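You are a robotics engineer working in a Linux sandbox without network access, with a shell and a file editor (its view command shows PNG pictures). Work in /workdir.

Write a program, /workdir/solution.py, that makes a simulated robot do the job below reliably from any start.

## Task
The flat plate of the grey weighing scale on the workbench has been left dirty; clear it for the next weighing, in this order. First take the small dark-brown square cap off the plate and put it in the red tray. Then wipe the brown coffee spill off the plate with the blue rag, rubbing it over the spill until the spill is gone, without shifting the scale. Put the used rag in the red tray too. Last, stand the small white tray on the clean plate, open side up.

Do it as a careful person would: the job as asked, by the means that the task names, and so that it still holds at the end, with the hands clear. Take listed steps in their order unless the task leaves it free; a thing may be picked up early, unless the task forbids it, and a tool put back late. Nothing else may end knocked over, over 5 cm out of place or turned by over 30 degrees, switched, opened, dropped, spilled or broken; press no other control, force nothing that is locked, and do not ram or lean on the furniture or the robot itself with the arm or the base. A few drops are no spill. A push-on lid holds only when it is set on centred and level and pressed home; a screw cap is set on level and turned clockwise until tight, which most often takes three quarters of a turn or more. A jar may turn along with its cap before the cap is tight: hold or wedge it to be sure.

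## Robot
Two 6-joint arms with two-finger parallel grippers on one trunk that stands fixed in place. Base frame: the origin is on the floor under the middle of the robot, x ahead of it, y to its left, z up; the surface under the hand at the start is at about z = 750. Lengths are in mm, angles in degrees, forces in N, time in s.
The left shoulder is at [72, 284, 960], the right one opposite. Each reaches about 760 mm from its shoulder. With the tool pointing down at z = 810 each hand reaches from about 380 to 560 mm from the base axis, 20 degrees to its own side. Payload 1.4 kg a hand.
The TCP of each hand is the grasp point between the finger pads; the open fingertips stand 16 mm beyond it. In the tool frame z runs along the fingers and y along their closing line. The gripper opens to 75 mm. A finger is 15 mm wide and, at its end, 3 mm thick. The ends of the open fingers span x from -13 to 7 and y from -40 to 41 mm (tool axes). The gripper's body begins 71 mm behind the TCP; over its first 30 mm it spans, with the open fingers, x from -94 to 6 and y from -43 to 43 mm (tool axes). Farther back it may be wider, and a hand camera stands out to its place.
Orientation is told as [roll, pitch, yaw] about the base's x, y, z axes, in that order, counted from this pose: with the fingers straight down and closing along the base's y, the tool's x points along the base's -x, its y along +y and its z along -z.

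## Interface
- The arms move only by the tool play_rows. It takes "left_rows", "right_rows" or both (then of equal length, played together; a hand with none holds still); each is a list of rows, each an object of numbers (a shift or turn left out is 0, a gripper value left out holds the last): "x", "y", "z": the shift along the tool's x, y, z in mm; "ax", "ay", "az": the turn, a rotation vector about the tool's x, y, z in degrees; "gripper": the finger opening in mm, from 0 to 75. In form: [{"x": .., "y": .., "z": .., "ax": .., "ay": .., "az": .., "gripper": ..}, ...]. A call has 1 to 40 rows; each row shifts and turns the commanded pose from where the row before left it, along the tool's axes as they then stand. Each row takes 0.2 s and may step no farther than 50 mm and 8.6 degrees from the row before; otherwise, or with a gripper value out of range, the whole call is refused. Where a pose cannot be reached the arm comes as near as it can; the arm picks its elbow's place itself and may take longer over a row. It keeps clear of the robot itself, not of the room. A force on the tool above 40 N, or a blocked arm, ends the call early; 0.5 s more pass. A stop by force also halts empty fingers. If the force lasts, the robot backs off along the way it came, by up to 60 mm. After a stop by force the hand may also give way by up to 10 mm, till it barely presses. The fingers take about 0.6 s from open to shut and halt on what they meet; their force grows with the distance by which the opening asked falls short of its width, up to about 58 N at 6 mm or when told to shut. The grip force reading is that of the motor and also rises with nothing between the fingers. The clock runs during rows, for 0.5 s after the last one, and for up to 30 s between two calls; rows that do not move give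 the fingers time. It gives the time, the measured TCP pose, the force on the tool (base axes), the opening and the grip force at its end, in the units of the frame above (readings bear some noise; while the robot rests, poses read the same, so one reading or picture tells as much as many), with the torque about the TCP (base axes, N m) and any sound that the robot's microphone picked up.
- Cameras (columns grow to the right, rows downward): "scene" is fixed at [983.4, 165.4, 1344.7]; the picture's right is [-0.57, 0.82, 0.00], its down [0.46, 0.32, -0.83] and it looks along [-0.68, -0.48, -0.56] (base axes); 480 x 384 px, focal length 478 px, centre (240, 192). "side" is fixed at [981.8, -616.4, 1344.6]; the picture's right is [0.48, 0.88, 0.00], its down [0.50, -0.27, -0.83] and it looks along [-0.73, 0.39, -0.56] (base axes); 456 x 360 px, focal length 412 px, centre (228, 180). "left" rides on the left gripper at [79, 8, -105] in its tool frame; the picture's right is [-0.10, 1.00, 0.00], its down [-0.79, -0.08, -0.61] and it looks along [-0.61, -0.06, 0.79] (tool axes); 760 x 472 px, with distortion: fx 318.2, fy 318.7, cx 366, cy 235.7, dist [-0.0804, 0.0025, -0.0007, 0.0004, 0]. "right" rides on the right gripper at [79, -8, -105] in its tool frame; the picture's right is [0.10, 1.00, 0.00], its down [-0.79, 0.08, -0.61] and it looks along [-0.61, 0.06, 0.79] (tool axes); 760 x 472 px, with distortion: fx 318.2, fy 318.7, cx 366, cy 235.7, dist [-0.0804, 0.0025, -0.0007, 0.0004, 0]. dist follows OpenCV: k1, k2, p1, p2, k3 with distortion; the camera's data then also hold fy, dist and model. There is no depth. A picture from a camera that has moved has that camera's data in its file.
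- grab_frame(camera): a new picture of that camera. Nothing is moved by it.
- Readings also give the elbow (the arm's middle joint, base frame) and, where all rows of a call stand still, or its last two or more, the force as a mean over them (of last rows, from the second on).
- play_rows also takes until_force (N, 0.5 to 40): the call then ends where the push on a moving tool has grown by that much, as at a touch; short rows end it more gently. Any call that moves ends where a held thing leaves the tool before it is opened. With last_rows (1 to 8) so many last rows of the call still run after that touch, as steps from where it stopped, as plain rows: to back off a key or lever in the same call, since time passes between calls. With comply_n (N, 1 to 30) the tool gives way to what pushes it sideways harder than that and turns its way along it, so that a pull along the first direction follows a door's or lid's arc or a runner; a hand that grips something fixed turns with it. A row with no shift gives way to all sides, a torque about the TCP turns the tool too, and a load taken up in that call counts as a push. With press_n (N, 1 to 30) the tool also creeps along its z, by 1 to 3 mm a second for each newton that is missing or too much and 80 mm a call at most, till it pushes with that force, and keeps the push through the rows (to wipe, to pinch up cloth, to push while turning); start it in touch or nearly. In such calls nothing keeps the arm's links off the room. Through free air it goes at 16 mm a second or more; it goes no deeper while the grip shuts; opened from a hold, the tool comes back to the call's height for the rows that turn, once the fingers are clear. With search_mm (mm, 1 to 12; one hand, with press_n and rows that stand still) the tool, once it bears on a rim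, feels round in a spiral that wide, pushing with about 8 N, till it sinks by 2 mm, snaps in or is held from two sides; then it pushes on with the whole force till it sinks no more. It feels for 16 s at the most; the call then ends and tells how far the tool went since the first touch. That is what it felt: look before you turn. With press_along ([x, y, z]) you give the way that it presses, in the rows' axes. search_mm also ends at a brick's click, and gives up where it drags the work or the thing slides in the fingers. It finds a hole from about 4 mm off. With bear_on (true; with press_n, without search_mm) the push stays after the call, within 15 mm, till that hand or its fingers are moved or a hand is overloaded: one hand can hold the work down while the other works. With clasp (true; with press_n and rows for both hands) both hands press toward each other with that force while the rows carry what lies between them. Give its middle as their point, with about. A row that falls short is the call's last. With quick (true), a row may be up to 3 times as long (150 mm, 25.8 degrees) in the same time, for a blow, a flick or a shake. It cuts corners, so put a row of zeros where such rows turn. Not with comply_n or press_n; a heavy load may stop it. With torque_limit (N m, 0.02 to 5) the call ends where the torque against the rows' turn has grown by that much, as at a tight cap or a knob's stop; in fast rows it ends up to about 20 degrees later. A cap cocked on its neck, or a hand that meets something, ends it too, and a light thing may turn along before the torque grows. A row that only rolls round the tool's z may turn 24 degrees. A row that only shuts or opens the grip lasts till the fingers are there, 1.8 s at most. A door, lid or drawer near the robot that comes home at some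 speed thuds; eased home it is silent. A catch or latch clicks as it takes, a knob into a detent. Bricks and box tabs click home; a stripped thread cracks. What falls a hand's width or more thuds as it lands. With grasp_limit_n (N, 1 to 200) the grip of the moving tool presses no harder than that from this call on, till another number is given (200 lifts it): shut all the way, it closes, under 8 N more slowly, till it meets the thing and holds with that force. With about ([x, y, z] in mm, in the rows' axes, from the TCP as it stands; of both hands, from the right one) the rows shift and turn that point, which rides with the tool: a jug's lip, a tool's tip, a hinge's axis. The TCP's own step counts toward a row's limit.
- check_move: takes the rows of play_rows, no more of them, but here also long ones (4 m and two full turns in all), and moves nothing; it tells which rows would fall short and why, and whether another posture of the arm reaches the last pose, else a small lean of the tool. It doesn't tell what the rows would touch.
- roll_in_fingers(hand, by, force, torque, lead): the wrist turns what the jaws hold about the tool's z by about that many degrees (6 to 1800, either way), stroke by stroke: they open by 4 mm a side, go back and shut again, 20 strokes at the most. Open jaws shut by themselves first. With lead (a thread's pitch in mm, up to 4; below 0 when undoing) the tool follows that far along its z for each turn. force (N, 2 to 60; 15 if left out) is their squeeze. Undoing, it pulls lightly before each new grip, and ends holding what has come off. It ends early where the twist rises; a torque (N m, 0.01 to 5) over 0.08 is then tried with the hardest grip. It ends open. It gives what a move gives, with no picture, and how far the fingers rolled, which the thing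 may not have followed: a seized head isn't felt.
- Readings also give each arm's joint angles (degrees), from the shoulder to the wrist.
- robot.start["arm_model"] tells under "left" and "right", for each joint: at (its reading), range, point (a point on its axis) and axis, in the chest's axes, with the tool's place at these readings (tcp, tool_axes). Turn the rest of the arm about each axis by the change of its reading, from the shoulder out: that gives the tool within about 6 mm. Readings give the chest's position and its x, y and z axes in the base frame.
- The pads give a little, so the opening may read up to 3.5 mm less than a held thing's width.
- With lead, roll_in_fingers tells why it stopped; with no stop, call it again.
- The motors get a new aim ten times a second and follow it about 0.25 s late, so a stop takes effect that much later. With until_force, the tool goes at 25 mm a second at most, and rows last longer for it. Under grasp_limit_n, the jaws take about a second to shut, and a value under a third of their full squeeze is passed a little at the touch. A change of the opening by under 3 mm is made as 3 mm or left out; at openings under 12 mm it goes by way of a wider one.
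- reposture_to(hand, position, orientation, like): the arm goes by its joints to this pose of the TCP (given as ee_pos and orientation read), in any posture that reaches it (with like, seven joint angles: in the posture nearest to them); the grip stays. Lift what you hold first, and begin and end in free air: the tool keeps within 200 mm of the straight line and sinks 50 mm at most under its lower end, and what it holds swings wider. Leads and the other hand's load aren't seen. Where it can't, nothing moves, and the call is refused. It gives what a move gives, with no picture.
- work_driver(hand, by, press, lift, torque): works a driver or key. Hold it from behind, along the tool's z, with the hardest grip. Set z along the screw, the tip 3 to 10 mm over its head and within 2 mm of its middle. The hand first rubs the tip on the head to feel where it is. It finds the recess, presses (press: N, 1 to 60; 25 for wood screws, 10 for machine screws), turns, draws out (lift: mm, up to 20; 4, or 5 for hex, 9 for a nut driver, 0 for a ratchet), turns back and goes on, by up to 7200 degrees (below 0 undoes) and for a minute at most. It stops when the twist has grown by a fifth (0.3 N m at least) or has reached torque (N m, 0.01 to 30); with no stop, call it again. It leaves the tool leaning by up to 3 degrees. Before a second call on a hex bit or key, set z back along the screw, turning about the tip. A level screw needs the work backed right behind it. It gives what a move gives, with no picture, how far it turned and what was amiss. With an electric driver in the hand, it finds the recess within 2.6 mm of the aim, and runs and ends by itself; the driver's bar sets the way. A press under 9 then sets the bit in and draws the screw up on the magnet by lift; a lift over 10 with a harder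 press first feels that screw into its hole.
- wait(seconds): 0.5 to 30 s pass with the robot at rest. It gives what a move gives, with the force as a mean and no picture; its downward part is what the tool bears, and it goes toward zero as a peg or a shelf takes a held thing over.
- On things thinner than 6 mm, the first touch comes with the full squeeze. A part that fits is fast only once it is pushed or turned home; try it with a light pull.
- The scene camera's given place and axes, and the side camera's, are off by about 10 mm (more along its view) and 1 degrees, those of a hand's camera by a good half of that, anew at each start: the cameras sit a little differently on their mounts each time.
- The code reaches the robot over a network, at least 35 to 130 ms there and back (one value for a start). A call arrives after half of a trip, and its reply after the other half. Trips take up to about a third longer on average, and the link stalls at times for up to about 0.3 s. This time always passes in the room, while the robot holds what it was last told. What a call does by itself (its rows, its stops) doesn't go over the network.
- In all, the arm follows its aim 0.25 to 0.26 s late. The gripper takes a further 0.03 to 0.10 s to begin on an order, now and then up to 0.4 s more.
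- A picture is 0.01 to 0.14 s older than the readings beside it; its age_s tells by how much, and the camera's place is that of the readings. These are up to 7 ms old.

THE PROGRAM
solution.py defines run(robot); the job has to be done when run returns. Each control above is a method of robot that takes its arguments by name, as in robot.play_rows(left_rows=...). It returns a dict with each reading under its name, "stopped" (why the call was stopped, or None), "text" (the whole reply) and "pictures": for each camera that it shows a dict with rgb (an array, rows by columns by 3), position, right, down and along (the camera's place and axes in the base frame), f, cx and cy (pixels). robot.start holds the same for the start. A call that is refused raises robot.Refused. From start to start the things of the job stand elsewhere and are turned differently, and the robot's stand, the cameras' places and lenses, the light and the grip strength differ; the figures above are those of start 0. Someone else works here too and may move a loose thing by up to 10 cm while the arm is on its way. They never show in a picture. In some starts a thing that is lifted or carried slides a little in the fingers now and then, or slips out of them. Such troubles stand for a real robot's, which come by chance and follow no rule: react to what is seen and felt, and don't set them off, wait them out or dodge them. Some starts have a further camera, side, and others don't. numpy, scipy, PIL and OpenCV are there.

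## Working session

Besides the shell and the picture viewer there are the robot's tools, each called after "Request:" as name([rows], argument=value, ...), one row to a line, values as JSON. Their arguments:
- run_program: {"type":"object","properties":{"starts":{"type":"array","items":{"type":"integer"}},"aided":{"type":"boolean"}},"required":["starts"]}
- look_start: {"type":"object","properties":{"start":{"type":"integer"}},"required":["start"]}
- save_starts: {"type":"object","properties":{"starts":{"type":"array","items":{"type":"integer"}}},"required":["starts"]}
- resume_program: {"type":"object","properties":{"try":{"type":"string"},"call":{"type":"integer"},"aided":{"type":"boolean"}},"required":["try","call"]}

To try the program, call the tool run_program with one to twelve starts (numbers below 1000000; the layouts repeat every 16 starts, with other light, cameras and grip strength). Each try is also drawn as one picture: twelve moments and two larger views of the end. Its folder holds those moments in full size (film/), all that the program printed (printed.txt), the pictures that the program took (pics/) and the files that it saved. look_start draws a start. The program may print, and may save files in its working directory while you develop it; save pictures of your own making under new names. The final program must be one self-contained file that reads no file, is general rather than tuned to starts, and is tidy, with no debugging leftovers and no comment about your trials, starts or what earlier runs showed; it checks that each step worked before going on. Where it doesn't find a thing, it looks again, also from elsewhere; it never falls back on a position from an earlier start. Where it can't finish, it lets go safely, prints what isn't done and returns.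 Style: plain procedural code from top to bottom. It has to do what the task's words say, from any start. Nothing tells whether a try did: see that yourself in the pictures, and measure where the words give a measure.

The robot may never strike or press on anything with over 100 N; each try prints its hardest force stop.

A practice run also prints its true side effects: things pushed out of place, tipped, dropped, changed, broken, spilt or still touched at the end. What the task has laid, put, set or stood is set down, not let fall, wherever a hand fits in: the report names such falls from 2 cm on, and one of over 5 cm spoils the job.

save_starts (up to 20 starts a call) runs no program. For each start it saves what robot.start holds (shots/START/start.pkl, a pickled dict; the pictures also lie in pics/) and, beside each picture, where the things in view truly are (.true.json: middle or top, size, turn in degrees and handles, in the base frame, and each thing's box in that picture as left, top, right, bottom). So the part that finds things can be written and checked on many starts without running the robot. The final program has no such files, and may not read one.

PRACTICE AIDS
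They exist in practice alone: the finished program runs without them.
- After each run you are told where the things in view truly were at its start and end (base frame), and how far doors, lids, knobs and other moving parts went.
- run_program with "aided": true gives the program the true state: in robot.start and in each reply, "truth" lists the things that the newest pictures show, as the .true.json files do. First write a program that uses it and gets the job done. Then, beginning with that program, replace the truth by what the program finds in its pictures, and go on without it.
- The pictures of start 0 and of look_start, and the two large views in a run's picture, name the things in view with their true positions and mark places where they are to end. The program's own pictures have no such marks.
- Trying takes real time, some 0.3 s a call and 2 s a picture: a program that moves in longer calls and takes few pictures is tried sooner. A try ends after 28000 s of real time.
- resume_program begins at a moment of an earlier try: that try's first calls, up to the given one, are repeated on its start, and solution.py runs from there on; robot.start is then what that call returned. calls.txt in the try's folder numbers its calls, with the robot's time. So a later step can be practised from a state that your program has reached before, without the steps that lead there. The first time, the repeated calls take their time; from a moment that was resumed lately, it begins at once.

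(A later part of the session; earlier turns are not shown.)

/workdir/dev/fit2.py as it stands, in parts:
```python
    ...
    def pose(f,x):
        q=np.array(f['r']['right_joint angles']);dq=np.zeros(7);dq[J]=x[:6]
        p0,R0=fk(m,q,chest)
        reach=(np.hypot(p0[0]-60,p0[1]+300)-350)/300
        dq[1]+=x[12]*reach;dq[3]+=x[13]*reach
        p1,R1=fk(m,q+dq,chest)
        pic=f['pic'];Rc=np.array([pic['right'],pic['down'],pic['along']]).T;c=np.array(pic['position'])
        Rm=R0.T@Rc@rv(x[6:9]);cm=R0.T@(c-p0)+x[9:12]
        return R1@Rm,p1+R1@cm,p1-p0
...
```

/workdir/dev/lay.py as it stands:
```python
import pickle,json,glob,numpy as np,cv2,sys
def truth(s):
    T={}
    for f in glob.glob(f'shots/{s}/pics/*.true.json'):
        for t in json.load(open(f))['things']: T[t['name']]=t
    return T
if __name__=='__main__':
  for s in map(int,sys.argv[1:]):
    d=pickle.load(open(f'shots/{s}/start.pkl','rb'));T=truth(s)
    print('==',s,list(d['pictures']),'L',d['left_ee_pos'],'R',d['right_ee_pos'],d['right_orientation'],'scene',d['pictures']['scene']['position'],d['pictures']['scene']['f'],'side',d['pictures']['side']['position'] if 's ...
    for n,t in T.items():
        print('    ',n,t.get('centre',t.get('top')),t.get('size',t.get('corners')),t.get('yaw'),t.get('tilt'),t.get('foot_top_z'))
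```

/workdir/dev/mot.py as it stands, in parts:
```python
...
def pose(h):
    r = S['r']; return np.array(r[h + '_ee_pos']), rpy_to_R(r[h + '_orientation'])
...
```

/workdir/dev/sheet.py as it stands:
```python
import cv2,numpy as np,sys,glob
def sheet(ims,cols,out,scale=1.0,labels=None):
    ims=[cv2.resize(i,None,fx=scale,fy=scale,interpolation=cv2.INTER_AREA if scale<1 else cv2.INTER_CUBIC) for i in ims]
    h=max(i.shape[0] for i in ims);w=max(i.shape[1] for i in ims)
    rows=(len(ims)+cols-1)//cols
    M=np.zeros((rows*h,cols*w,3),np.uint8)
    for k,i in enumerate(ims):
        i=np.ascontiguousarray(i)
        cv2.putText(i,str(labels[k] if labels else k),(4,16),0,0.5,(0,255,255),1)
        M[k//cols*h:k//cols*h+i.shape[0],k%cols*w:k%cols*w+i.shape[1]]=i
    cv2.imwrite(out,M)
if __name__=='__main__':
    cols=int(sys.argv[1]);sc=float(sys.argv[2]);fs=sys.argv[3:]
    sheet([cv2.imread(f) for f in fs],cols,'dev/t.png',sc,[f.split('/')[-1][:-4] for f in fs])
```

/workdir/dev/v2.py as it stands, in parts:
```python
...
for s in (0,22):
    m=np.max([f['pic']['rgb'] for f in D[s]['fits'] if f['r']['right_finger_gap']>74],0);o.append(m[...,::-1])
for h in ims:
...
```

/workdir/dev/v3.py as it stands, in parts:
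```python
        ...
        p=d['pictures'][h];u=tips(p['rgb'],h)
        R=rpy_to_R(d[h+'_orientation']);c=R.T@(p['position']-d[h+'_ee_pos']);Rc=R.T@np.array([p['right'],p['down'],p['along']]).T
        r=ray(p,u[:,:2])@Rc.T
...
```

View /workdir/dev/t.png

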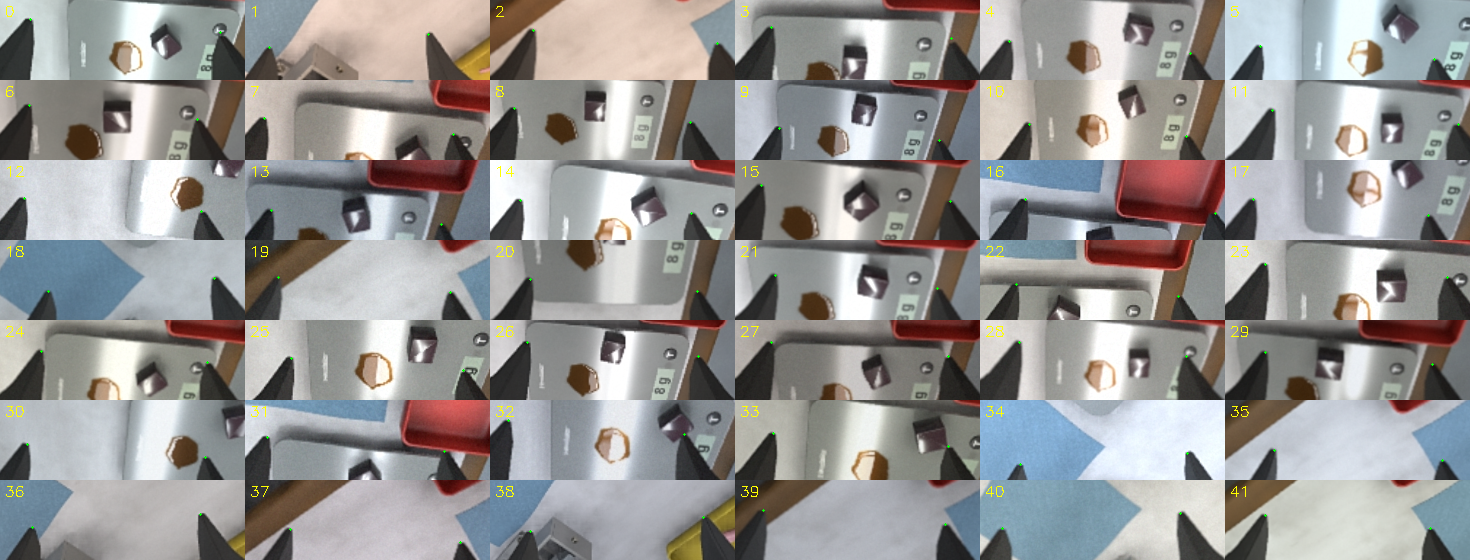

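```bash
mkdir -p /workdir/src && cd /workdir
cat > src/a_see.py <<'E'
"""Clear the scale: cap into the red tray, wipe the spill, rag into the red tray, white tray onto the plate.

One arm does the job.  Its hand camera matches outlines of known size, which gives the places of the
things and the offsets of the arm's soft joints at once.  Every grasp is aimed anew from close by, and
every step is checked in a picture.  Lengths are in mm, angles in degrees, in the base frame.
"""
from types import SimpleNamespace

import cv2
import numpy as np
from scipy.ndimage import gaussian_filter1d
from scipy.optimize import least_squares
from scipy.spatial.transform import Rotation

BENCH = 750.0
PLATE = BENCH + 18
TRAY_FLOOR = BENCH + 4
PAN = np.array([0.0, 18.0, 0.0])
UP = np.array([0.0, 0.0, 1.0])
DOWN = np.diag([-1.0, 1.0, -1.0])

# Length, width and height.  A thing's pose is x, y, z of its foot, two tilts and its yaw.
SIZE = {"scale": (170, 220, 18), "red tray": (150, 110, 35), "white tray": (125, 80, 20),
        "cap": (31, 27, 26), "rag": (157, 157, 2)}

# Bounds on log(red / green) and log(blue / green), and how soft they are.
COLOURS = {"grey": (-0.07, 0.06, -0.09, 0.06, 0.04), "red": (0.5, 3.0, -0.3, 0.25, 0.2),
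           "green": (-0.16, -0.045, -0.15, -0.04, 0.04), "maroon": (0.09, 0.48, 0.015, 0.3, 0.06),
           "blue": (-0.36, -0.13, 0.06, 0.23, 0.05)}

# The estimate: offsets of the joints, turn and shift of the hand camera on its mount, poses of things.
JOINTS, MOUNT_TURN, MOUNT_SHIFT = slice(0, 7), slice(7, 10), slice(10, 13)
SLOT = {"scale": slice(13, 19), "red tray": slice(19, 25), "white tray": slice(25, 31)}


class GiveUp(Exception):
    """The job cannot be carried on."""


# ---------------------------------------------------------------- geometry

def turn(vector):
    return cv2.Rodrigues(np.radians(np.array(vector, float)))[0]


def turn_vector(axes):
    return Rotation.from_matrix(axes).as_rotvec(degrees=True)


def wrap(angle, period=360.0):
    return (angle + period / 2) % period - period / 2


def bearing(vector):
    return np.degrees(np.arctan2(vector[1], vector[0]))


def heading(angle):
    return np.array([np.cos(np.radians(angle)), np.sin(np.radians(angle)), 0.0])


def thing_axes(pose):
    return turn([pose[3], pose[4], 0]) @ turn([0, 0, pose[5]])


def to_base(pose, points):
    return np.asarray(points) @ thing_axes(pose).T + pose[:3]


def to_thing(pose, points):
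    return (np.asarray(points) - pose[:3]) @ thing_axes(pose)


def inside(name, pose, points, margin=0.0):
    """Whether the points lie over the thing, at least the margin within its outline."""
    return np.all(np.abs(to_thing(pose, points)[..., :2]) < np.array(SIZE[name][:2]) / 2 - margin, axis=-1)


def outline(length, width, radius, step, middle=(0, 0)):
    """Points round a rounded rectangle, and their outward normals."""
    points, normals = [], []
    for quarter in range(4):
        out, along = heading(90 * quarter), heading(90 * quarter + 90)
        depth, half = np.array((length, width) if quarter % 2 == 0 else (width, length)) / 2 - radius
        straight, bent = round(2 * half / step), round(np.pi / 2 * radius / step)
        for k in range(straight):
            points.append((depth + radius) * out + half * ((2 * k + 1) / straight - 1) * along)
            normals.append(out)
        for k in range(bent):
            normals.append(heading(90 * (quarter + (k + 0.5) / bent)))
            points.append(depth * out + half * along + radius * normals[-1])
    return np.array(points) + [*middle, 0], np.array(normals)


def patch(length, width, count, middle=(0, 0)):
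    """Points over a rectangle; they have no normals."""
    steps = np.linspace(-0.5, 0.5, count)
    points = np.array([[middle[0] + length * a, middle[1] + width * b, 0] for a in steps for b in steps])
    return points, 0 * points


# What is seen in the plane of each thing's top.
MARKS = {
    "scale": [("step", *outline(170, 220, 20, 10)), ("green", *outline(60, 24, 0, 6, (0, -86))),
              ("dark", *outline(18, 18, 9, 7, (55, -86))), ("grey", *patch(130, 150, 3, (0, 20)))],
    "red tray": [("red rim", *outline(147, 107, 11, 8)), ("red", *patch(130, 90, 5))],
    "white tray": [("white rim", *outline(122.5, 77.5, 11, 6)), ("grey", *patch(100, 56, 3))],
    "cap": [("step", *outline(31, 27, 0, 5)), ("maroon", *outline(31, 27, 0, 5)), ("maroon", *patch(23, 19, 5))],
    "rag": [("blue", *outline(157, 157, 0, 16)), ("blue", *patch(135, 135, 6))],
}


# ---------------------------------------------------------------- pictures

def colour_planes(rgb):
    """Brightness, log(red / green) and log(blue / green) of a picture."""
    log = np.log(cv2.GaussianBlur(rgb.astype(np.float32), (0, 0), 0.7) + 10)
    return np.dstack([log.mean(axis=2), log[..., 0] - log[..., 1], log[..., 2] - log[..., 1]])


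def colour_cast(rgb):
    """The tint that a camera gives to the bright, nearly grey bench."""
    planes = colour_planes(rgb)
    grey = planes[(rgb.max(axis=2) < 250) & (np.abs(planes[..., 1:]).max(axis=2) < 0.25)]
    return np.median(grey[grey[:, 0] >= np.percentile(grey[:, 0], 85)], axis=0) * np.float32([0, 1, 1])


def make_view(picture, cast):
    """A picture in even colours, with its camera.  Hidden pixels are NaN."""
    planes = colour_planes(picture["rgb"]) - cast
    planes[[0, -1]] = planes[:, [0, -1]] = np.nan
    axes = np.array([picture["right"], picture["down"], picture["along"]], float).T
    told = np.array(picture["position"], float), Rotation.from_matrix(axes).as_matrix()
    return SimpleNamespace(picture=picture, planes=planes, told=told, eye=told)


def project(view, points):
    local = (points - view.eye[0]) @ view.eye[1]
    flat = local[..., :2] / np.maximum(local[..., 2:], 1e-3)
    squared = np.minimum((flat ** 2).sum(axis=-1, keepdims=True), 3.5)
    lens = view.picture
    k1, k2 = lens.get("dist", (0, 0))[:2]
    return flat * (1 + k1 * squared + k2 * squared ** 2) * [lens["f"], lens.get("fy", lens["f"])] + [lens["cx"], lens["cy"]]


def sample(view, points):
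    pixels = np.clip(project(view, points), -9, 9999).astype(np.float32)
    return cv2.remap(view.planes, pixels, None, cv2.INTER_LINEAR, borderMode=cv2.BORDER_REPLICATE)


def hide(view, points, border):
    """Blank out the hull of some points."""
    hull = cv2.convexHull(np.clip(project(view, points), -3000, 3000).astype(np.int32))
    mask = cv2.fillConvexPoly(np.zeros(view.planes.shape[:2], np.uint8), hull, 1)
    view.planes[cv2.dilate(mask, np.ones((2 * border + 1,) * 2)) > 0] = np.nan


def grid(middle, span, step, z):
    steps = np.arange(-round(span / step), round(span / step) + 1) * step
    x, y = np.meshgrid(middle[0] + steps, middle[1] + steps)
    return np.dstack([x, y, np.full_like(x, z)])


def likeness(colour, planes):
    """From 0 to 1, how well the pixels match a colour."""
    red_low, red_high, blue_low, blue_high, soft = COLOURS[colour]
    red, blue = planes[..., 1], planes[..., 2]
    depth = np.minimum(np.minimum(red - red_low, red_high - red), np.minimum(blue - blue_low, blue_high - blue))
    return np.clip(depth / soft + 0.5, 0, 1)


def edge_strength(kind, inner, on, outer):
    """How clearly three samples across an outline show an edge of that kind; from 1 on it is clear."""
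    if kind == "step":
        return np.linalg.norm(inner - outer, axis=-1) / 0.1
    if kind == "dark":
        return (outer - inner)[..., 0] / 0.2
    if kind == "white rim":
        return (2 * on - inner - outer)[..., 0] / 0.16
    if kind == "red rim":
        return (2 * on - inner - outer) @ np.float32([1, 1.3, 0]) / 0.2
    return 1.5 * (likeness(kind, inner) - likeness(kind, outer)) + 0 * on[..., 0]


def search(view, name, middle, span, foot, yaws, step):
    """Slide and turn a thing's marks over the picture.  Gives the best score (at most 1) and its pose."""
    margin = int(np.hypot(*SIZE[name][:2]) / 2 / step) + 2
    points = grid(middle, (round(span / step) + margin) * step, step, foot + SIZE[name][2])
    size = len(points) - 2 * margin
    on = sample(view, points)
    across = max(2.5, step, 1.5 * np.linalg.norm(points[margin, margin] - view.eye[0]) / view.picture["f"])
    beside = [sample(view, points + across * heading(22.5 * k)) for k in range(16)]
    layers = []
    for kind, marks, normals in MARKS[name]:
        if normals.any():
            edges = [edge_strength(kind, beside[k - 8], on, beside[k]) for k in range(16)]
            maps = [np.clip(edges[k] - np.clip(edges[k - 4], 0, None), 0, 1) for k in range(16)]
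            maps = [(np.nan_to_num(m), np.isfinite(m)) for m in maps]
            maps = [(cv2.dilate(m, np.ones((3, 3))) * 1.5 + m * 0.5 - 0.8) * seen / 1.2 for m, seen in maps]
        else:
            maps = [np.nan_to_num(2 * likeness(kind, on) - 1.5) * 2] * 16
        layers.append((marks, np.degrees(np.arctan2(normals[:, 1], normals[:, 0])), maps))
    best_score, best_pose = -np.inf, None
    for yaw in yaws:
        total = np.zeros((size, size), np.float32)
        for marks, angles, maps in layers:
            shifts = np.rint(marks @ turn([0, 0, yaw]).T / step).astype(int) + margin
            for (x, y, _), k in zip(shifts, np.rint((angles + yaw) / 22.5).astype(int) % 16):
                total += maps[k][y:y + size, x:x + size]
        row, column = np.unravel_index(total.argmax(), total.shape)
        if total[row, column] > best_score:
            best_score = total[row, column]
            best_pose = np.array([*points[row + margin, column + margin, :2], foot, 0, 0, yaw], float)
    return best_score / sum(len(marks) for marks, _, _ in layers), best_pose


def match_edges(view, name, pose, reach):
    """Look across a thing's outlines for the nearest edges, so many third-widths of the probe each way."""
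    found = []
    for kind, marks, normals in MARKS[name]:
        if not normals.any():
            continue
        marks = marks + SIZE[name][2] * UP
        points, out = to_base(pose, marks), normals @ thing_axes(pose).T
        probe = np.maximum(2.2, 1.6 * np.linalg.norm(points - view.eye[0], axis=1) / view.picture["f"])
        steps = np.arange(-reach - 3, reach + 4)
        line = points[:, None] + (steps * probe[:, None] / 3)[..., None] * out[:, None]
        planes = sample(view, line)
        strength = edge_strength(kind, planes[:, :-6], planes[:, 3:-3], planes[:, 6:])
        seen = np.isfinite(strength[:, reach - 2:reach + 3]).all(axis=1)
        strength = gaussian_filter1d(np.nan_to_num(strength), 1.3, axis=1)
        best = np.argmax(np.arcsinh(strength) * np.exp(-0.5 * (steps[3:-3] / reach) ** 2), axis=1)
        rows = np.arange(len(best))
        good = seen & (strength[rows, best] > 0.35) & (best > 0) & (best < 2 * reach)
        found.append((marks, normals, (line[rows, best + 3] - view.eye[0]) @ view.eye[1], probe, seen, good))
    return SimpleNamespace(**dict(zip(("marks", "normals", "rays", "probe", "seen", "good"),
                                      map(np.concatenate, zip(*found)))))


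def edge_misfit(edges, eye, pose):
    """How far the matched edges lie from the outlines, in units of their uncertainty."""
    origin, rays = to_thing(pose, eye[0]), edges.rays @ eye[1].T @ thing_axes(pose)
    hits = origin + rays * ((edges.marks[:, 2] - origin[2]) / rays[:, 2])[:, None]
    return (((hits - edges.marks) * edges.normals).sum(axis=1) / (0.45 * edges.probe))[edges.good]


def find_fingertips(rgb, hand):
    """The pixels of the two open fingertips, each as a dark wedge with a blunt end, and how clear they are."""
    light = np.log(cv2.GaussianBlur(rgb.astype(np.float32), (0, 0), 0.7).mean(axis=2) + 40)
    wedge = np.array([(-3 - 0.05 * k, k, -1, 0) for k in range(2, 30, 3)]
                     + [(3 + 0.78 * k, k, 0.79, -0.61) for k in range(1, 23, 2)]
                     + [(k, 0, 0, -1) for k in np.linspace(-2, 2, 6)])
    tips, scores = [], []
    for side in (-1, 1):
        middle = np.array([366 + 85 * side, 200])
        axes = turn([0, 0, 5.6 if hand == "right" else -5.6])[:2, :2] * [side, 1]
        total = 0
        for point, normal in zip(wedge[:, :2], wedge[:, 2:]):
            outer, inner = (cv2.getRectSubPix(light, (91, 91), (middle + axes @ (point + d * normal)).tolist())
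                            for d in (1.5, -1.5))
            total = total + np.tanh((outer - inner) / 0.6) / len(wedge)
        total = cv2.resize(total, None, fx=4, fy=4, interpolation=cv2.INTER_CUBIC)
        _, score, _, peak = cv2.minMaxLoc(total)
        tips.append(middle + (np.array(peak) + 0.5) / 4 - 45.5)
        scores.append(score)
    return np.array(tips), min(scores)


# ---------------------------------------------------------------- the estimate of arm and things

def read_pose(s):
    axes = Rotation.from_euler("xyz", s.reading[s.hand + "_orientation"], degrees=True).as_matrix() @ DOWN
    return np.array(s.reading[s.hand + "_ee_pos"], float), axes


def arm_chain(s, angles):
    """The rigid motion of the hand from the model's posture to these joint angles."""
    shift, axes = np.array(s.reading["chest position"], float), np.eye(3)
    for axis, point, at, angle in zip(s.arm["axis"], s.arm["point"], s.arm["at"], angles):
        joint = turn(np.multiply(axis, angle - at))
        shift, axes = shift + axes @ (point - joint @ point), axes @ joint
    return shift, axes


def hand_pose(s, state=None):
    """Where the hand truly is: its reading, moved by the offsets of the joints."""
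    angles = np.array(s.reading[s.hand + "_joint angles"], float)
    shift, axes = arm_chain(s, angles)
    true_shift, true_axes = arm_chain(s, angles + (s.state if state is None else state)[JOINTS])
    position, tool = read_pose(s)
    error = true_axes @ axes.T
    return true_shift + error @ (position - shift), error @ tool


def camera_pose(s, view, state):
    """Where the hand camera truly is."""
    (read_position, read_axes), (position, axes) = read_pose(s), hand_pose(s, state)
    mount = axes @ turn(state[MOUNT_TURN]) @ read_axes.T
    return position + axes @ state[MOUNT_SHIFT] + mount @ (view.told[0] - read_position), mount @ view.told[1]


def update(s, guess, misfit):
    """The state and covariance that best fit both the estimate so far and a new measurement."""
    weight = np.linalg.inv(np.linalg.cholesky(s.covariance))
    fit = least_squares(lambda x: np.r_[np.arcsinh(misfit(guess + x)), weight @ (guess + x - s.state)],
                        np.zeros(len(guess)), method="lm", max_nfev=400)
    return guess + fit.x, np.linalg.inv(fit.jac.T @ fit.jac)


def loosen(s, part, spread):
    s.covariance[part, part] += np.diag(np.square(spread))


def hide_fingers(s, view):
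    position, axes = hand_pose(s)
    half = s.reading[s.hand + "_finger_gap"] / 2
    finger = np.array([(7, 0, 17), (7, 3, 17), (-13, 0, 16), (-35, 0, -60), (7, 0, -71), (7, 22, -71), (7, 20, -45)])
    for side in (-1, 1):
        hide(view, ((finger + [0, half, 0]) * [1, side, 1]) @ axes.T + position, 4)
    body = np.array([(x, y, z) for x in (-20, 8) for y in (-62, 62) for z in (-58, -110)])
    hide(view, body @ axes.T + position, 4)


def fit_things(s, view, guess, names):
    """Refine camera and things together.  Gives state, covariance and the share of each outline that fits."""
    for reach in (9, 6, 4):
        edges = {name: match_edges(view, name, guess[SLOT[name]], reach) for name in names}

        def misfit(state):
            eye = camera_pose(s, view, state)
            return np.concatenate([edge_misfit(edges[name], eye, state[SLOT[name]]) for name in names])

        guess, covariance = update(s, guess, misfit)
        view.eye = camera_pose(s, view, guess)
    fitting = {name: np.sum(np.abs(edge_misfit(edges[name], view.eye, guess[SLOT[name]])) < 1) for name in names}
    return guess, covariance, {name: (fitting[name] / len(e.seen), e.seen.mean()) for name, e in edges.items()}
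E
cat > dev/t1.py <<'E'
import sys,pickle,time;sys.path[:0]=['/workdir/src','/workdir/dev']
from a_see import *
from sheet import sheet
np.set_printoptions(precision=2,suppress=True,linewidth=200)
NAMES={'scale':'kitchen scale','red tray':'reject tray','white tray':'weighing tray','cap':'square bottle cap','rag':'cleaning rag'}
def mk(hand,reading,model):
    s=SimpleNamespace(hand=hand,reading=reading,arm=model[hand]);s.state=np.zeros(31)
    s.covariance=np.diag(np.square([1.5,2,.01,2.5,3.5,2.5,2.5]+[.6]*3+[7]*3+[99,99,.3,.2,.2,99]*3));return s
def calib(s,view,rgb):
    tips,score=find_fingertips(rgb,s.hand);p,R=hand_pose(s)
    def misfit(x):
        view.eye=camera_pose(s,view,x);p,R=hand_pose(s,x)
        return (project(view,np.array([(6,-39,15.5),(6,39,15.5)])@R.T+p)-tips).ravel()/1.5
    s.state,s.covariance=update(s,s.state,misfit);view.eye=camera_pose(s,view,s.state);return score
if __name__=='__main__':
  D=pickle.load(open('dev/fits.pkl','rb'));ims=[];R={n:[] for n in NAMES}
  for st in D:
    F=D[st]['fits'];cast=colour_cast(F[0]['pic']['rgb'])
    s=mk('right',{**F[0]['r'],'chest position':[0,0,960]},D[st]['model']);v=make_view(F[0]['pic'],cast)
    print(st,cast,calib(s,v,np.max([f['pic']['rgb'] for f in F[:3]],0)),s.state[7:13])
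    for i,f in enumerate(F):
        if f['n']<60 or i%2: continue
        s.reading={**f['r'],'chest position':[0,0,960]};v=make_view(f['pic'],cast);v.eye=camera_pose(s,v,s.state);hide_fingers(s,v)
        if i==2:
            im=f['pic']['rgb'][...,::-1].copy();im[np.isnan(v.planes[...,0]),2]=160;ims.append(im)
        v.eye=(f['c'],f['R']);o=f'{st}.{i:2d}'
        for n,tn in NAMES.items():
            t=f['T'][tn];c=np.array(t['centre']);t0=time.time()
            sc,p=search(v,n,c,130,768 if n=='cap' else 750,np.arange(0,360 if n=='scale' else 180,3 if n!='cap' else 7.5),2 if n!='cap' else 1.5)
            e=np.linalg.norm(p[:2]-c[:2]);ey=wrap(p[5]-(t.get('yaw') or 0),dict(scale=360,rag=90).get(n,180))
            sc2,p2=search(v,n,c+[0,-260,0],200,768 if n=='cap' else 750,np.arange(0,360 if n=='scale' else 180,6 if n!='cap' else 15),3 if n!='cap' else 2)
            o+=f' | {n[:5]} {sc:5.2f} e{e:4.0f} {ey:4.0f} f{sc2:5.2f}'
        print(o)
  sheet(ims,2,'dev/t.png')
E
time python3 dev/t1.py
```

```text
0 [ 0.   -0.05 -0.01] 0.552325963973999 [ -0.18  -0.03   0.37 -11.11  -1.29   5.99]
0. 0 | scale  0.57 e   2    0 f 0.27 | red t  1.00 e   2    0 f 0.12 | white  0.39 e   0    0 f 0.26 | cap  0.28 e   3   -2 f 0.02 | rag  0.69 e   0    0 f 0.03
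0. 2 | scale  0.78 e   0    0 f 0.19 | red t  0.14 e 108  -87 f 0.14 | white  0.69 e   0    0 f 0.33 | cap  0.85 e   3    6 f 0.03 | rag  0.00 e 184    0 f 0.00
0. 4 | scale  0.53 e   0    0 f 0.18 | red t  0.59 e   2    0 f 0.10 | white  0.74 e   0    0 f 0.21 | cap  0.85 e   3   88 f 0.01 | rag  0.14 e   2    0 f 0.00
0. 6 | scale  0.31 e   3    0 f 0.26 | red t  0.29 e  10    3 f 0.10 | white  0.94 e   0    0 f 0.30 | cap  0.48 e   4   88 f 0.02 | rag  0.56 e   4    0 f 0.19
0. 8 | scale  0.52 e   0    0 f 0.17 | red t  0.03 e 113  -24 f 0.03 | white  0.68 e   0    0 f 0.25 | cap  0.11 e   2    6 f 0.01 | rag  0.00 e 184    0 f 0.00
0.10 | scale  0.79 e   0    0 f 0.19 | red t  0.09 e   2    0 f 0.05 | white  0.38 e   0    0 f 0.35 | cap  0.85 e   2   -2 f 0.02 | rag  0.00 e 184    0 f 0.00
0.12 | scale  0.33 e   4    0 f 0.25 | red t  0.73 e   0    0 f 0.09 | white  0.06 e  91   48 f 0.22 | cap  0.52 e   5    6 f 0.03 | rag  0.59 e   6    0 f 0.02
0.14 | scale  0.24 e   2    0 f 0.19 | red t  0.00 e 184    0 f 0.00 | white  0.92 e   0    0 f 0.28 | cap  0.01 e  71    6 f 0.00 | rag  0.00 e 184    0 f 0.00
0.16 | scale  0.14 e 155  165 f 0.16 | red t  0.00 e 184    0 f 0.01 | white  0.76 e   0   -1 f 0.30 | cap  0.01 e 120  -32 f 0.01 | rag  0.00 e 184    0 f 0.00
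0.18 | scale  0.66 e   0    0 f 0.17 | red t  0.51 e   2    0 f 0.17 | white  0.13 e 126  -49 f 0.42 | cap  0.72 e   7   88 f 0.02 | rag  0.05 e  13   -9 f 0.00
7 [ 0.    0.02 -0.02] 0.770012617111206 [-0.05 -0.    0.07 -1.63  4.05 -1.  ]
7. 0 | scale  0.69 e   2    0 f 0.25 | red t  0.96 e   0    0 f 0.08 | white  0.23 e   0    2 f 0.33 | cap  0.14 e   3    0 f 0.01 | rag  0.65 e   4    3 f 0.04
7. 2 | scale  0.85 e   0    0 f 0.17 | red t  0.14 e 111  -90 f 0.08 | white  0.50 e   0   -1 f 0.35 | cap  0.68 e   6  -82 f 0.03 | rag  0.00 e 184    0 f 0.00
7. 4 | scale  0.56 e   0    0 f 0.19 | red t  0.66 e   0    0 f 0.06 | white  0.93 e   0   -1 f 0.27 | cap  0.90 e   3  -90 f 0.02 | rag  0.17 e   6    3 f 0.01
7. 6 | scale  0.38 e   2    0 f 0.24 | red t  0.32 e  28  -90 f 0.05 | white  0.94 e   0   -1 f 0.27 | cap  0.98 e   2    0 f 0.01 | rag  0.59 e   2    0 f 0.19
7. 8 | scale  0.53 e   2    0 f 0.18 | red t  0.02 e  88   -3 f 0.02 | white  0.38 e   2    2 f 0.24 | cap  0.01 e  34   52 f 0.01 | rag  0.00 e 184    0 f 0.00
7.10 | scale  0.83 e   2    0 f 0.19 | red t  0.17 e   2    0 f 0.05 | white  0.45 e   2   -1 f 0.31 | cap  0.83 e   3    0 f 0.03 | rag  0.00 e 184    0 f 0.00
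7.12 | scale  0.43 e  28    3 f 0.25 | red t  0.83 e   2    0 f 0.06 | white  0.11 e 127   50 f 0.28 | cap  0.22 e   4   -8 f 0.03 | rag  0.59 e   6    0 f 0.02
7.14 | scale  0.24 e   2    0 f 0.19 | red t  0.00 e 184    0 f 0.01 | white  0.74 e   0    2 f 0.22 | cap  0.02 e  85    8 f 0.00 | rag  0.00 e 184    0 f 0.00
7.18 | scale  0.62 e   2    0 f 0.19 | red t  0.52 e   0    0 f 0.19 | white  0.78 e   0   -1 f 0.27 | cap  0.88 e   3    0 f 0.01 | rag  0.07 e   9    6 f 0.00
11 [ 0.   -0.02  0.02] 0.785497784614563 [-0.11 -0.    0.15  0.67  3.72  2.78]
11. 0 | scale  0.80 e   0    0 f 0.22 | red t  0.75 e   3    0 f 0.07 | white  0.24 e 129   63 f 0.30 | cap  0.50 e   4   86 f 0.03 | rag  0.59 e   4    0 f 0.04
11. 2 | scale  0.84 e   0    0 f 0.20 | red t  0.14 e 125  -90 f 0.12 | white  0.56 e   0    0 f 0.34 | cap  0.91 e   3    3 f 0.02 | rag  0.00 e 184    0 f 0.00
11. 4 | scale  0.62 e   0    0 f 0.18 | red t  0.62 e   0    0 f 0.05 | white  0.58 e   0    0 f 0.26 | cap  0.44 e   4   -4 f 0.01 | rag  0.22 e   3    0 f 0.01
11. 8 | scale  0.44 e  10    0 f 0.18 | red t  0.01 e 142   36 f 0.03 | white  0.68 e   0    0 f 0.26 | cap  0.01 e  35  -27 f 0.01 | rag  0.00 e 184    0 f 0.00
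11.10 | scale  0.84 e   0    0 f 0.20 | red t  0.18 e   0    0 f 0.07 | white  0.42 e   2    0 f 0.33 | cap  0.62 e   2    3 f 0.01 | rag  0.00 e 184    0 f 0.00
11.12 | scale  0.41 e  28    3 f 0.26 | red t  0.89 e   2    0 f 0.06 | white  0.11 e  54  -24 f 0.32 | cap  0.56 e   2  -80 f 0.10 | rag  0.63 e   6    0 f 0.02
11.14 | scale  0.24 e   0    0 f 0.18 | red t  0.00 e 132  -30 f 0.01 | white  0.98 e   0    0 f 0.23 | cap  0.03 e  95   10 f 0.00 | rag  0.00 e 184    0 f 0.00
11.16 | scale  0.21 e 139   24 f 0.16 | red t  0.00 e 184    0 f 0.04 | white  0.99 e   0    0 f 0.30 | cap  0.02 e 130  -72 f 0.01 | rag  0.00 e 184    0 f 0.00
11.18 | scale  0.66 e   0    0 f 0.19 | red t  0.57 e   2    0 f 0.19 | white  0.29 e   0   -3 f 0.42 | cap  0.89 e   2  -87 f 0.01 | rag  0.08 e   4    0 f 0.00
22 [ 0.    0.01 -0.05] 0.6956229209899902 [-0.14  0.01  0.23  2.37 -1.83 -6.67]
22. 0 | scale  0.60 e   2    0 f 0.21 | red t  0.98 e   0    0 f 0.15 | white  0.31 e   2    0 f 0.27 | cap  0.02 e 115  -24 f 0.02 | rag  0.77 e   2    0 f 0.03
22. 2 | scale  0.79 e   0    0 f 0.16 | red t  0.22 e   0    3 f 0.09 | white  0.36 e   0    0 f 0.30 | cap  0.53 e   0   -8 f 0.02 | rag  0.00 e 184    0 f 0.00
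22. 4 | scale  0.57 e   0    0 f 0.21 | red t  0.88 e   2    0 f 0.05 | white  0.98 e   0    0 f 0.24 | cap  0.53 e   7   89 f 0.01 | rag  0.26 e   6    3 f 0.02
22. 6 | scale  0.35 e   2    0 f 0.26 | red t  0.44 e   2    0 f 0.05 | white  0.97 e   0    0 f 0.33 | cap  0.84 e   0    6 f 0.02 | rag  0.67 e   2    0 f 0.17
22. 8 | scale  0.63 e   0    0 f 0.19 | red t  0.03 e  47   39 f 0.04 | white  0.53 e   0    0 f 0.20 | cap  0.56 e   3  -84 f 0.01 | rag  0.00 e 184    0 f 0.00
22.10 | scale  0.72 e   2    0 f 0.20 | red t  0.30 e  25   87 f 0.12 | white  0.51 e   0    0 f 0.30 | cap  0.93 e   2   -1 f 0.02 | rag  0.09 e   6    0 f 0.01
22.12 | scale  0.28 e   2   -3 f 0.24 | red t  0.66 e   0    0 f 0.03 | white  0.13 e 135    6 f 0.30 | cap  0.71 e   5   82 f 0.03 | rag  0.64 e   6    0 f 0.03
22.14 | scale  0.32 e   2    0 f 0.21 | red t  0.01 e 134   -6 f 0.01 | white  0.81 e   0    0 f 0.13 | cap  0.00 e  65   44 f 0.00 | rag  0.00 e 184    0 f 0.00
22.16 | scale  0.24 e 164  174 f 0.26 | red t  0.00 e 184    0 f 0.06 | white  0.82 e   0    0 f 0.31 | cap  0.02 e 135  -46 f 0.02 | rag  0.00 e 184    0 f 0.00
22.18 | scale  0.62 e   0    0 f 0.21 | red t  0.63 e   2    0 f 0.13 | white  0.92 e   0    0 f 0.27 | cap  0.94 e   4   -1 f 0.01 | rag  0.12 e   3    0 f 0.00
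real	0m35.434s
user	0m33.868s
sys	0m1.664s
```

View /workdir/dev/t.png

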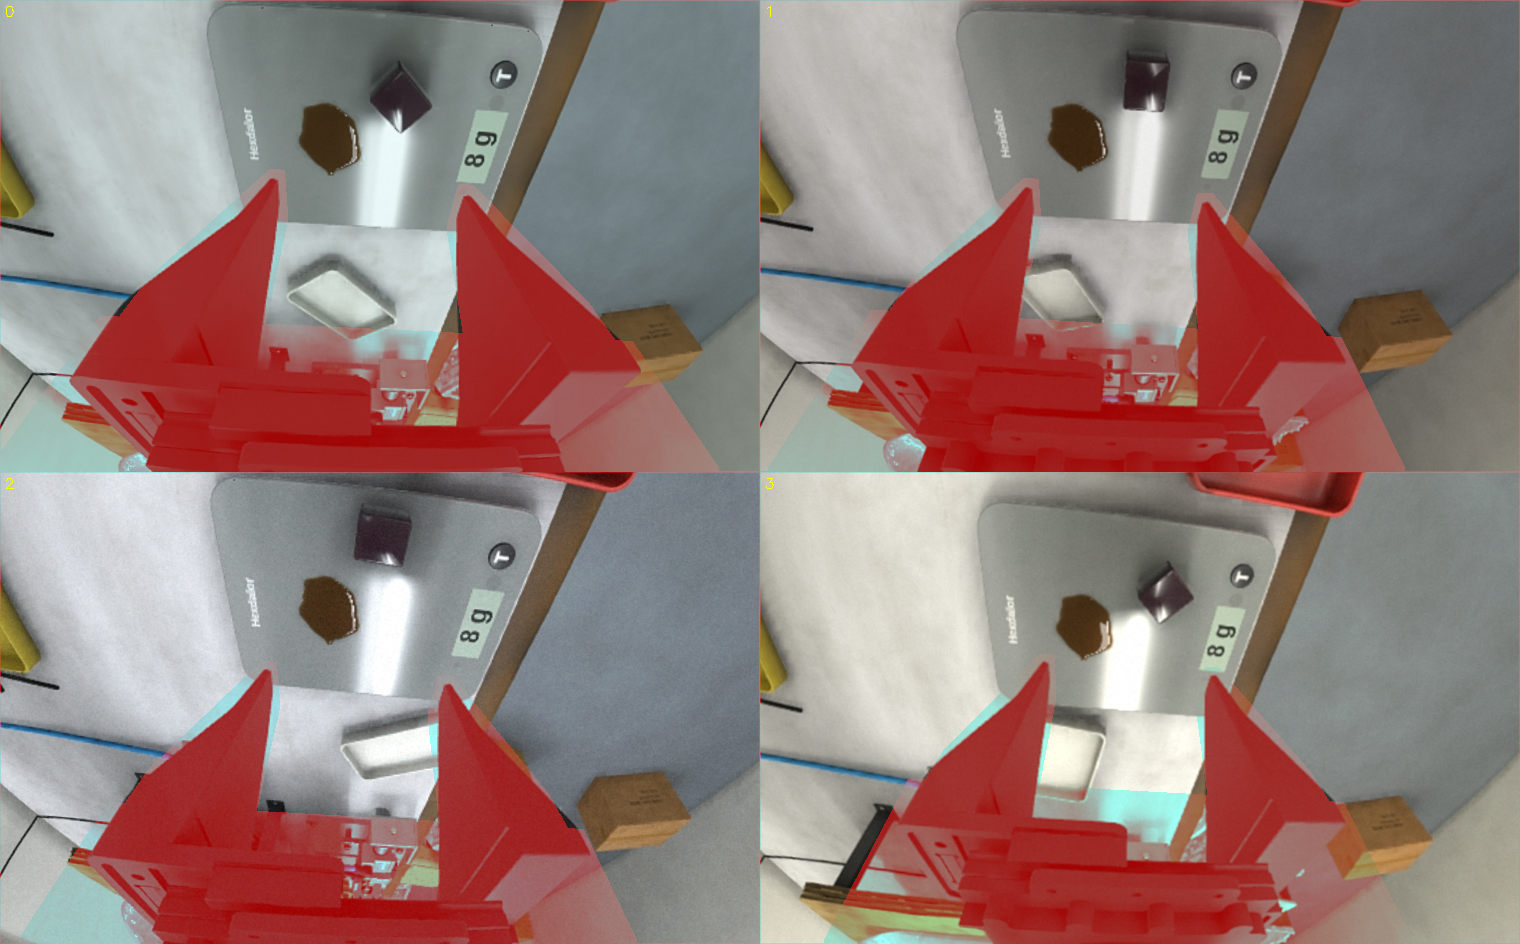

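```bash
cd /workdir && sed -i 's/for z in (-58, -110)/for z in (-65, -110)/' src/a_see.py && cat > dev/t2.py <<'E'
from t1 import *
from lay import truth
for st in list(range(0,32))+[33,49,65,81]:
    d=pickle.load(open(f'shots/{st}/start.pkl','rb'));T=truth(st);o=f'{st:2d}';t0=time.time()
    for cam in ('scene','side'):
        if cam not in d['pictures']:continue
        v=make_view(d['pictures'][cam],colour_cast(d['pictures'][cam]['rgb']));o+=' || '
        for n in ('scale','red tray','white tray'):
            t=T[NAMES[n]];c=np.array(t['centre'])
            if n=='white tray':sc,p=search(v,n,T['kitchen scale']['centre'],330,750,np.arange(0,180,6),3)
            else: sc,p=search(v,n,(300,0),620,750,np.arange(0,360 if n=='scale' else 180,6 if n=='scale' else 10),5)
            e=np.linalg.norm(p[:2]-c[:2]);ey=wrap(p[5]-(t.get('yaw') or 0),dict(scale=360,rag=90).get(n,180))
            o+=f' {n[:5]} {sc:5.2f} e{e:4.0f} {ey:4.0f}'
    print(o,'%.1f'%(time.time()-t0))
E
python3 dev/t2.py
```

```text
 0 ||  scale  0.92 e  29    0 red t  0.61 e  25    0 white  0.90 e  24    0 ||  scale  0.92 e  10    0 red t  0.73 e  10    0 white  0.71 e 508   48 0.9
 1 ||  scale  0.61 e 603   99 red t  0.66 e   9   -2 white  0.68 e 515  -41 ||  scale  0.46 e   9    3 red t  0.89 e  10   -2 white  0.67 e  35    7 0.9
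 2 ||  scale  0.85 e  14    0 red t  0.79 e  27    0 white  0.70 e  13   -1 ||  scale  0.88 e  16    0 red t  0.79 e  10    0 white  0.69 e 520   41 0.9
 3 ||  scale  0.89 e  11    0 red t  0.68 e   5    0 white  0.57 e 485   75 ||  scale  0.86 e  16    0 red t  0.77 e   7    0 white  0.91 e  14   -3 0.9
 4 ||  scale  0.69 e  10    0 red t  0.75 e  11    2 white  0.86 e   2    3 ||  scale  0.84 e  18    0 red t  0.77 e  12    2 white  0.88 e  19    3 0.9
 5 ||  scale  0.90 e  25    0 red t  0.80 e  20    0 white  0.90 e  26   -2 ||  scale  0.88 e  16    0 red t  0.76 e  16    0 white  0.89 e  19   -2 0.9
 6 ||  scale  0.90 e   7    0 red t  0.80 e  21    0 white  0.89 e  10    3 ||  scale  0.88 e  10    0 red t  0.83 e  18    0 white  0.77 e  12   -3 0.9
 7 ||  scale  0.91 e  25    0 red t  0.72 e  21    0 white  0.87 e  24    2 ||  scale  0.93 e   0    0 red t  0.95 e   5    0 white  0.82 e   5    2 0.9
 8 ||  scale  0.85 e  14    0 red t  0.83 e  18    0 white  0.79 e  17   -1 ||  scale  0.93 e   5    0 red t  0.60 e   7    0 white  0.89 e   5   -1 0.9
 9 ||  scale  0.86 e  16    0 red t  0.78 e  18    0 white  0.94 e  14    1 ||  scale  0.94 e   5    0 red t  0.78 e  10    0 white  0.90 e   6    1 0.9
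10 ||  scale  0.90 e  10    0 red t  0.59 e  10    0 white  0.74 e   6   -2 ||  scale  0.92 e   7    0 red t  0.68 e  11    0 white  0.69 e   4   -2 0.9
11 ||  scale  0.88 e  18    0 red t  0.63 e  21    0 white  0.71 e  17    3 ||  scale  0.87 e  10    0 red t  0.75 e  15    0 white  0.92 e   9    3 0.9
12 ||  scale  0.94 e  10    0 red t  0.90 e  15    0 white  0.80 e  11    0 ||  scale  0.89 e  11    0 red t  0.72 e  10    0 white  0.63 e 509    6 0.9
13 ||  scale  0.87 e  32    0 red t  0.72 e  29    0 white  0.81 e  32    1 ||  scale  0.88 e  11    0 red t  0.65 e  11    0 white  0.53 e 588  -47 0.9
14 ||  scale  0.87 e  14    0 red t  0.73 e   5    0 white  0.86 e  12    2 ||  scale  0.88 e   7    0 red t  0.69 e   5    0 white  0.98 e   4    2 0.9
15 ||  scale  0.90 e  11    0 red t  0.72 e   7    0 white  0.91 e   9    2 ||  scale  0.88 e  25    0 red t  0.65 e  20    0 white  0.80 e  20    2 0.9
16 ||  scale  0.93 e  32    0 red t  0.67 e  36    0 white  0.66 e 518  -42 ||  scale  0.92 e  11    0 red t  0.63 e  10    0 white  0.97 e   8    0 0.9
17 ||  scale  0.38 e 537  -51 red t  0.78 e  16   -2 white  0.94 e  17    1 ||  scale  0.55 e   9    3 red t  0.90 e   8   -2 white  0.62 e 214   -5 0.9
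18 ||  scale  0.63 e  14    0 red t  0.71 e  25    0 white  0.70 e 475  -49 ||  scale  0.87 e  11    0 red t  0.82 e  20    0 white  0.98 e  11   -1 0.9
19 ||  scale  0.90 e  22    0 red t  0.77 e  22    0 white  0.93 e  19    3 ||  scale  0.84 e  21    0 red t  0.83 e  16    0 white  0.89 e  15    3 0.9
20 ||  scale  0.86 e  11    0 red t  0.84 e  14    2 white  0.85 e  18   -3 ||  scale  0.91 e  18    0 red t  0.28 e  41  -88 white  0.53 e  19    3 0.9
21 ||  scale  0.89 e   7    0 red t  0.82 e  11    0 white  0.92 e   4   -2 ||  scale  0.89 e  18    0 red t  0.68 e  11    0 white  0.82 e  18   -2 0.9
22 ||  scale  0.86 e  21    0 red t  0.71 e  32    0 white  0.76 e  16    3 ||  scale  0.87 e  16    0 red t  0.86 e  15    0 white  0.91 e  17    3 0.9
23 ||  scale  0.89 e  14    0 red t  0.75 e  22    0 white  0.61 e 497  -16 ||  scale  0.90 e   7    0 red t  0.29 e   7    0 white  0.82 e  13    2 0.9
24 ||  scale  0.88 e   7    0 red t  0.68 e  25    0 white  0.67 e 505  -43 ||  scale  0.93 e  21    0 red t  0.83 e  18    0 white  0.88 e  23   -1 0.9
25 ||  scale  0.92 e  18    0 red t  0.60 e  16    0 white  0.91 e  15    1 ||  scale  0.92 e   7    0 red t  0.68 e  11    0 white  0.89 e   8    1 0.9
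26 ||  scale  0.93 e  21    0 red t  0.61 e  18    0 white  0.64 e  18   -2 ||  scale  0.92 e   7    0 red t  0.71 e  14    0 white  0.78 e 588   46 0.9
27 ||  scale  0.87 e  16    0 red t  0.79 e  27    0 white  0.67 e  13   -3 ||  scale  0.87 e  21    0 red t  0.59 e  43    0 white  0.77 e  16   -3 0.9
28 ||  scale  0.88 e  11    0 red t  0.74 e  16    0 white  0.89 e   4    0 ||  scale  0.85 e  16    0 red t  0.88 e  18    0 white  0.97 e  11    0 0.9
29 ||  scale  0.89 e  25    0 red t  0.72 e  16    0 white  0.87 e  28    1 ||  scale  0.87 e  11    0 red t  0.52 e  10    0 white  0.82 e  91  -41 0.9
30 ||  scale  0.93 e  25    0 red t  0.77 e  25    0 white  0.89 e  16    2 ||  scale  0.85 e  11    0 red t  0.88 e  11    0 white  0.93 e  10    2 0.9
31 ||  scale  0.84 e  20    0 red t  0.75 e  15    0 white  0.84 e  22    2 ||  scale  0.88 e  35    0 red t  0.57 e  32    0 white  0.75 e 103  -22 0.9
33 ||  scale  0.56 e 594   99 red t  0.40 e  26   -2 white  0.60 e 447  -71 ||  scale  0.40 e 294 -177 red t  0.85 e  12   -2 white  0.95 e   4    1 0.9
49 ||  scale  0.46 e 672   93 red t  0.13 e  21   -2 white  0.61 e 427  -59 ||  scale  0.42 e  14    3 red t  0.89 e  14   -2 white  0.76 e 454  -41 0.9
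65 ||  scale  0.36 e 283 -135 red t  0.60 e  12   -2 white  0.61 e 120   13 ||  scale  0.43 e 442  147 red t  0.82 e  15   -2 white  0.78 e  16    1 0.9
81 ||  scale  0.61 e  14   -3 red t  0.85 e  13   -2 white  0.81 e  14    1 ||  scale  0.52 e 498   93 red t  0.58 e  12   -2 white  0.64 e 518  -35 0.9
```

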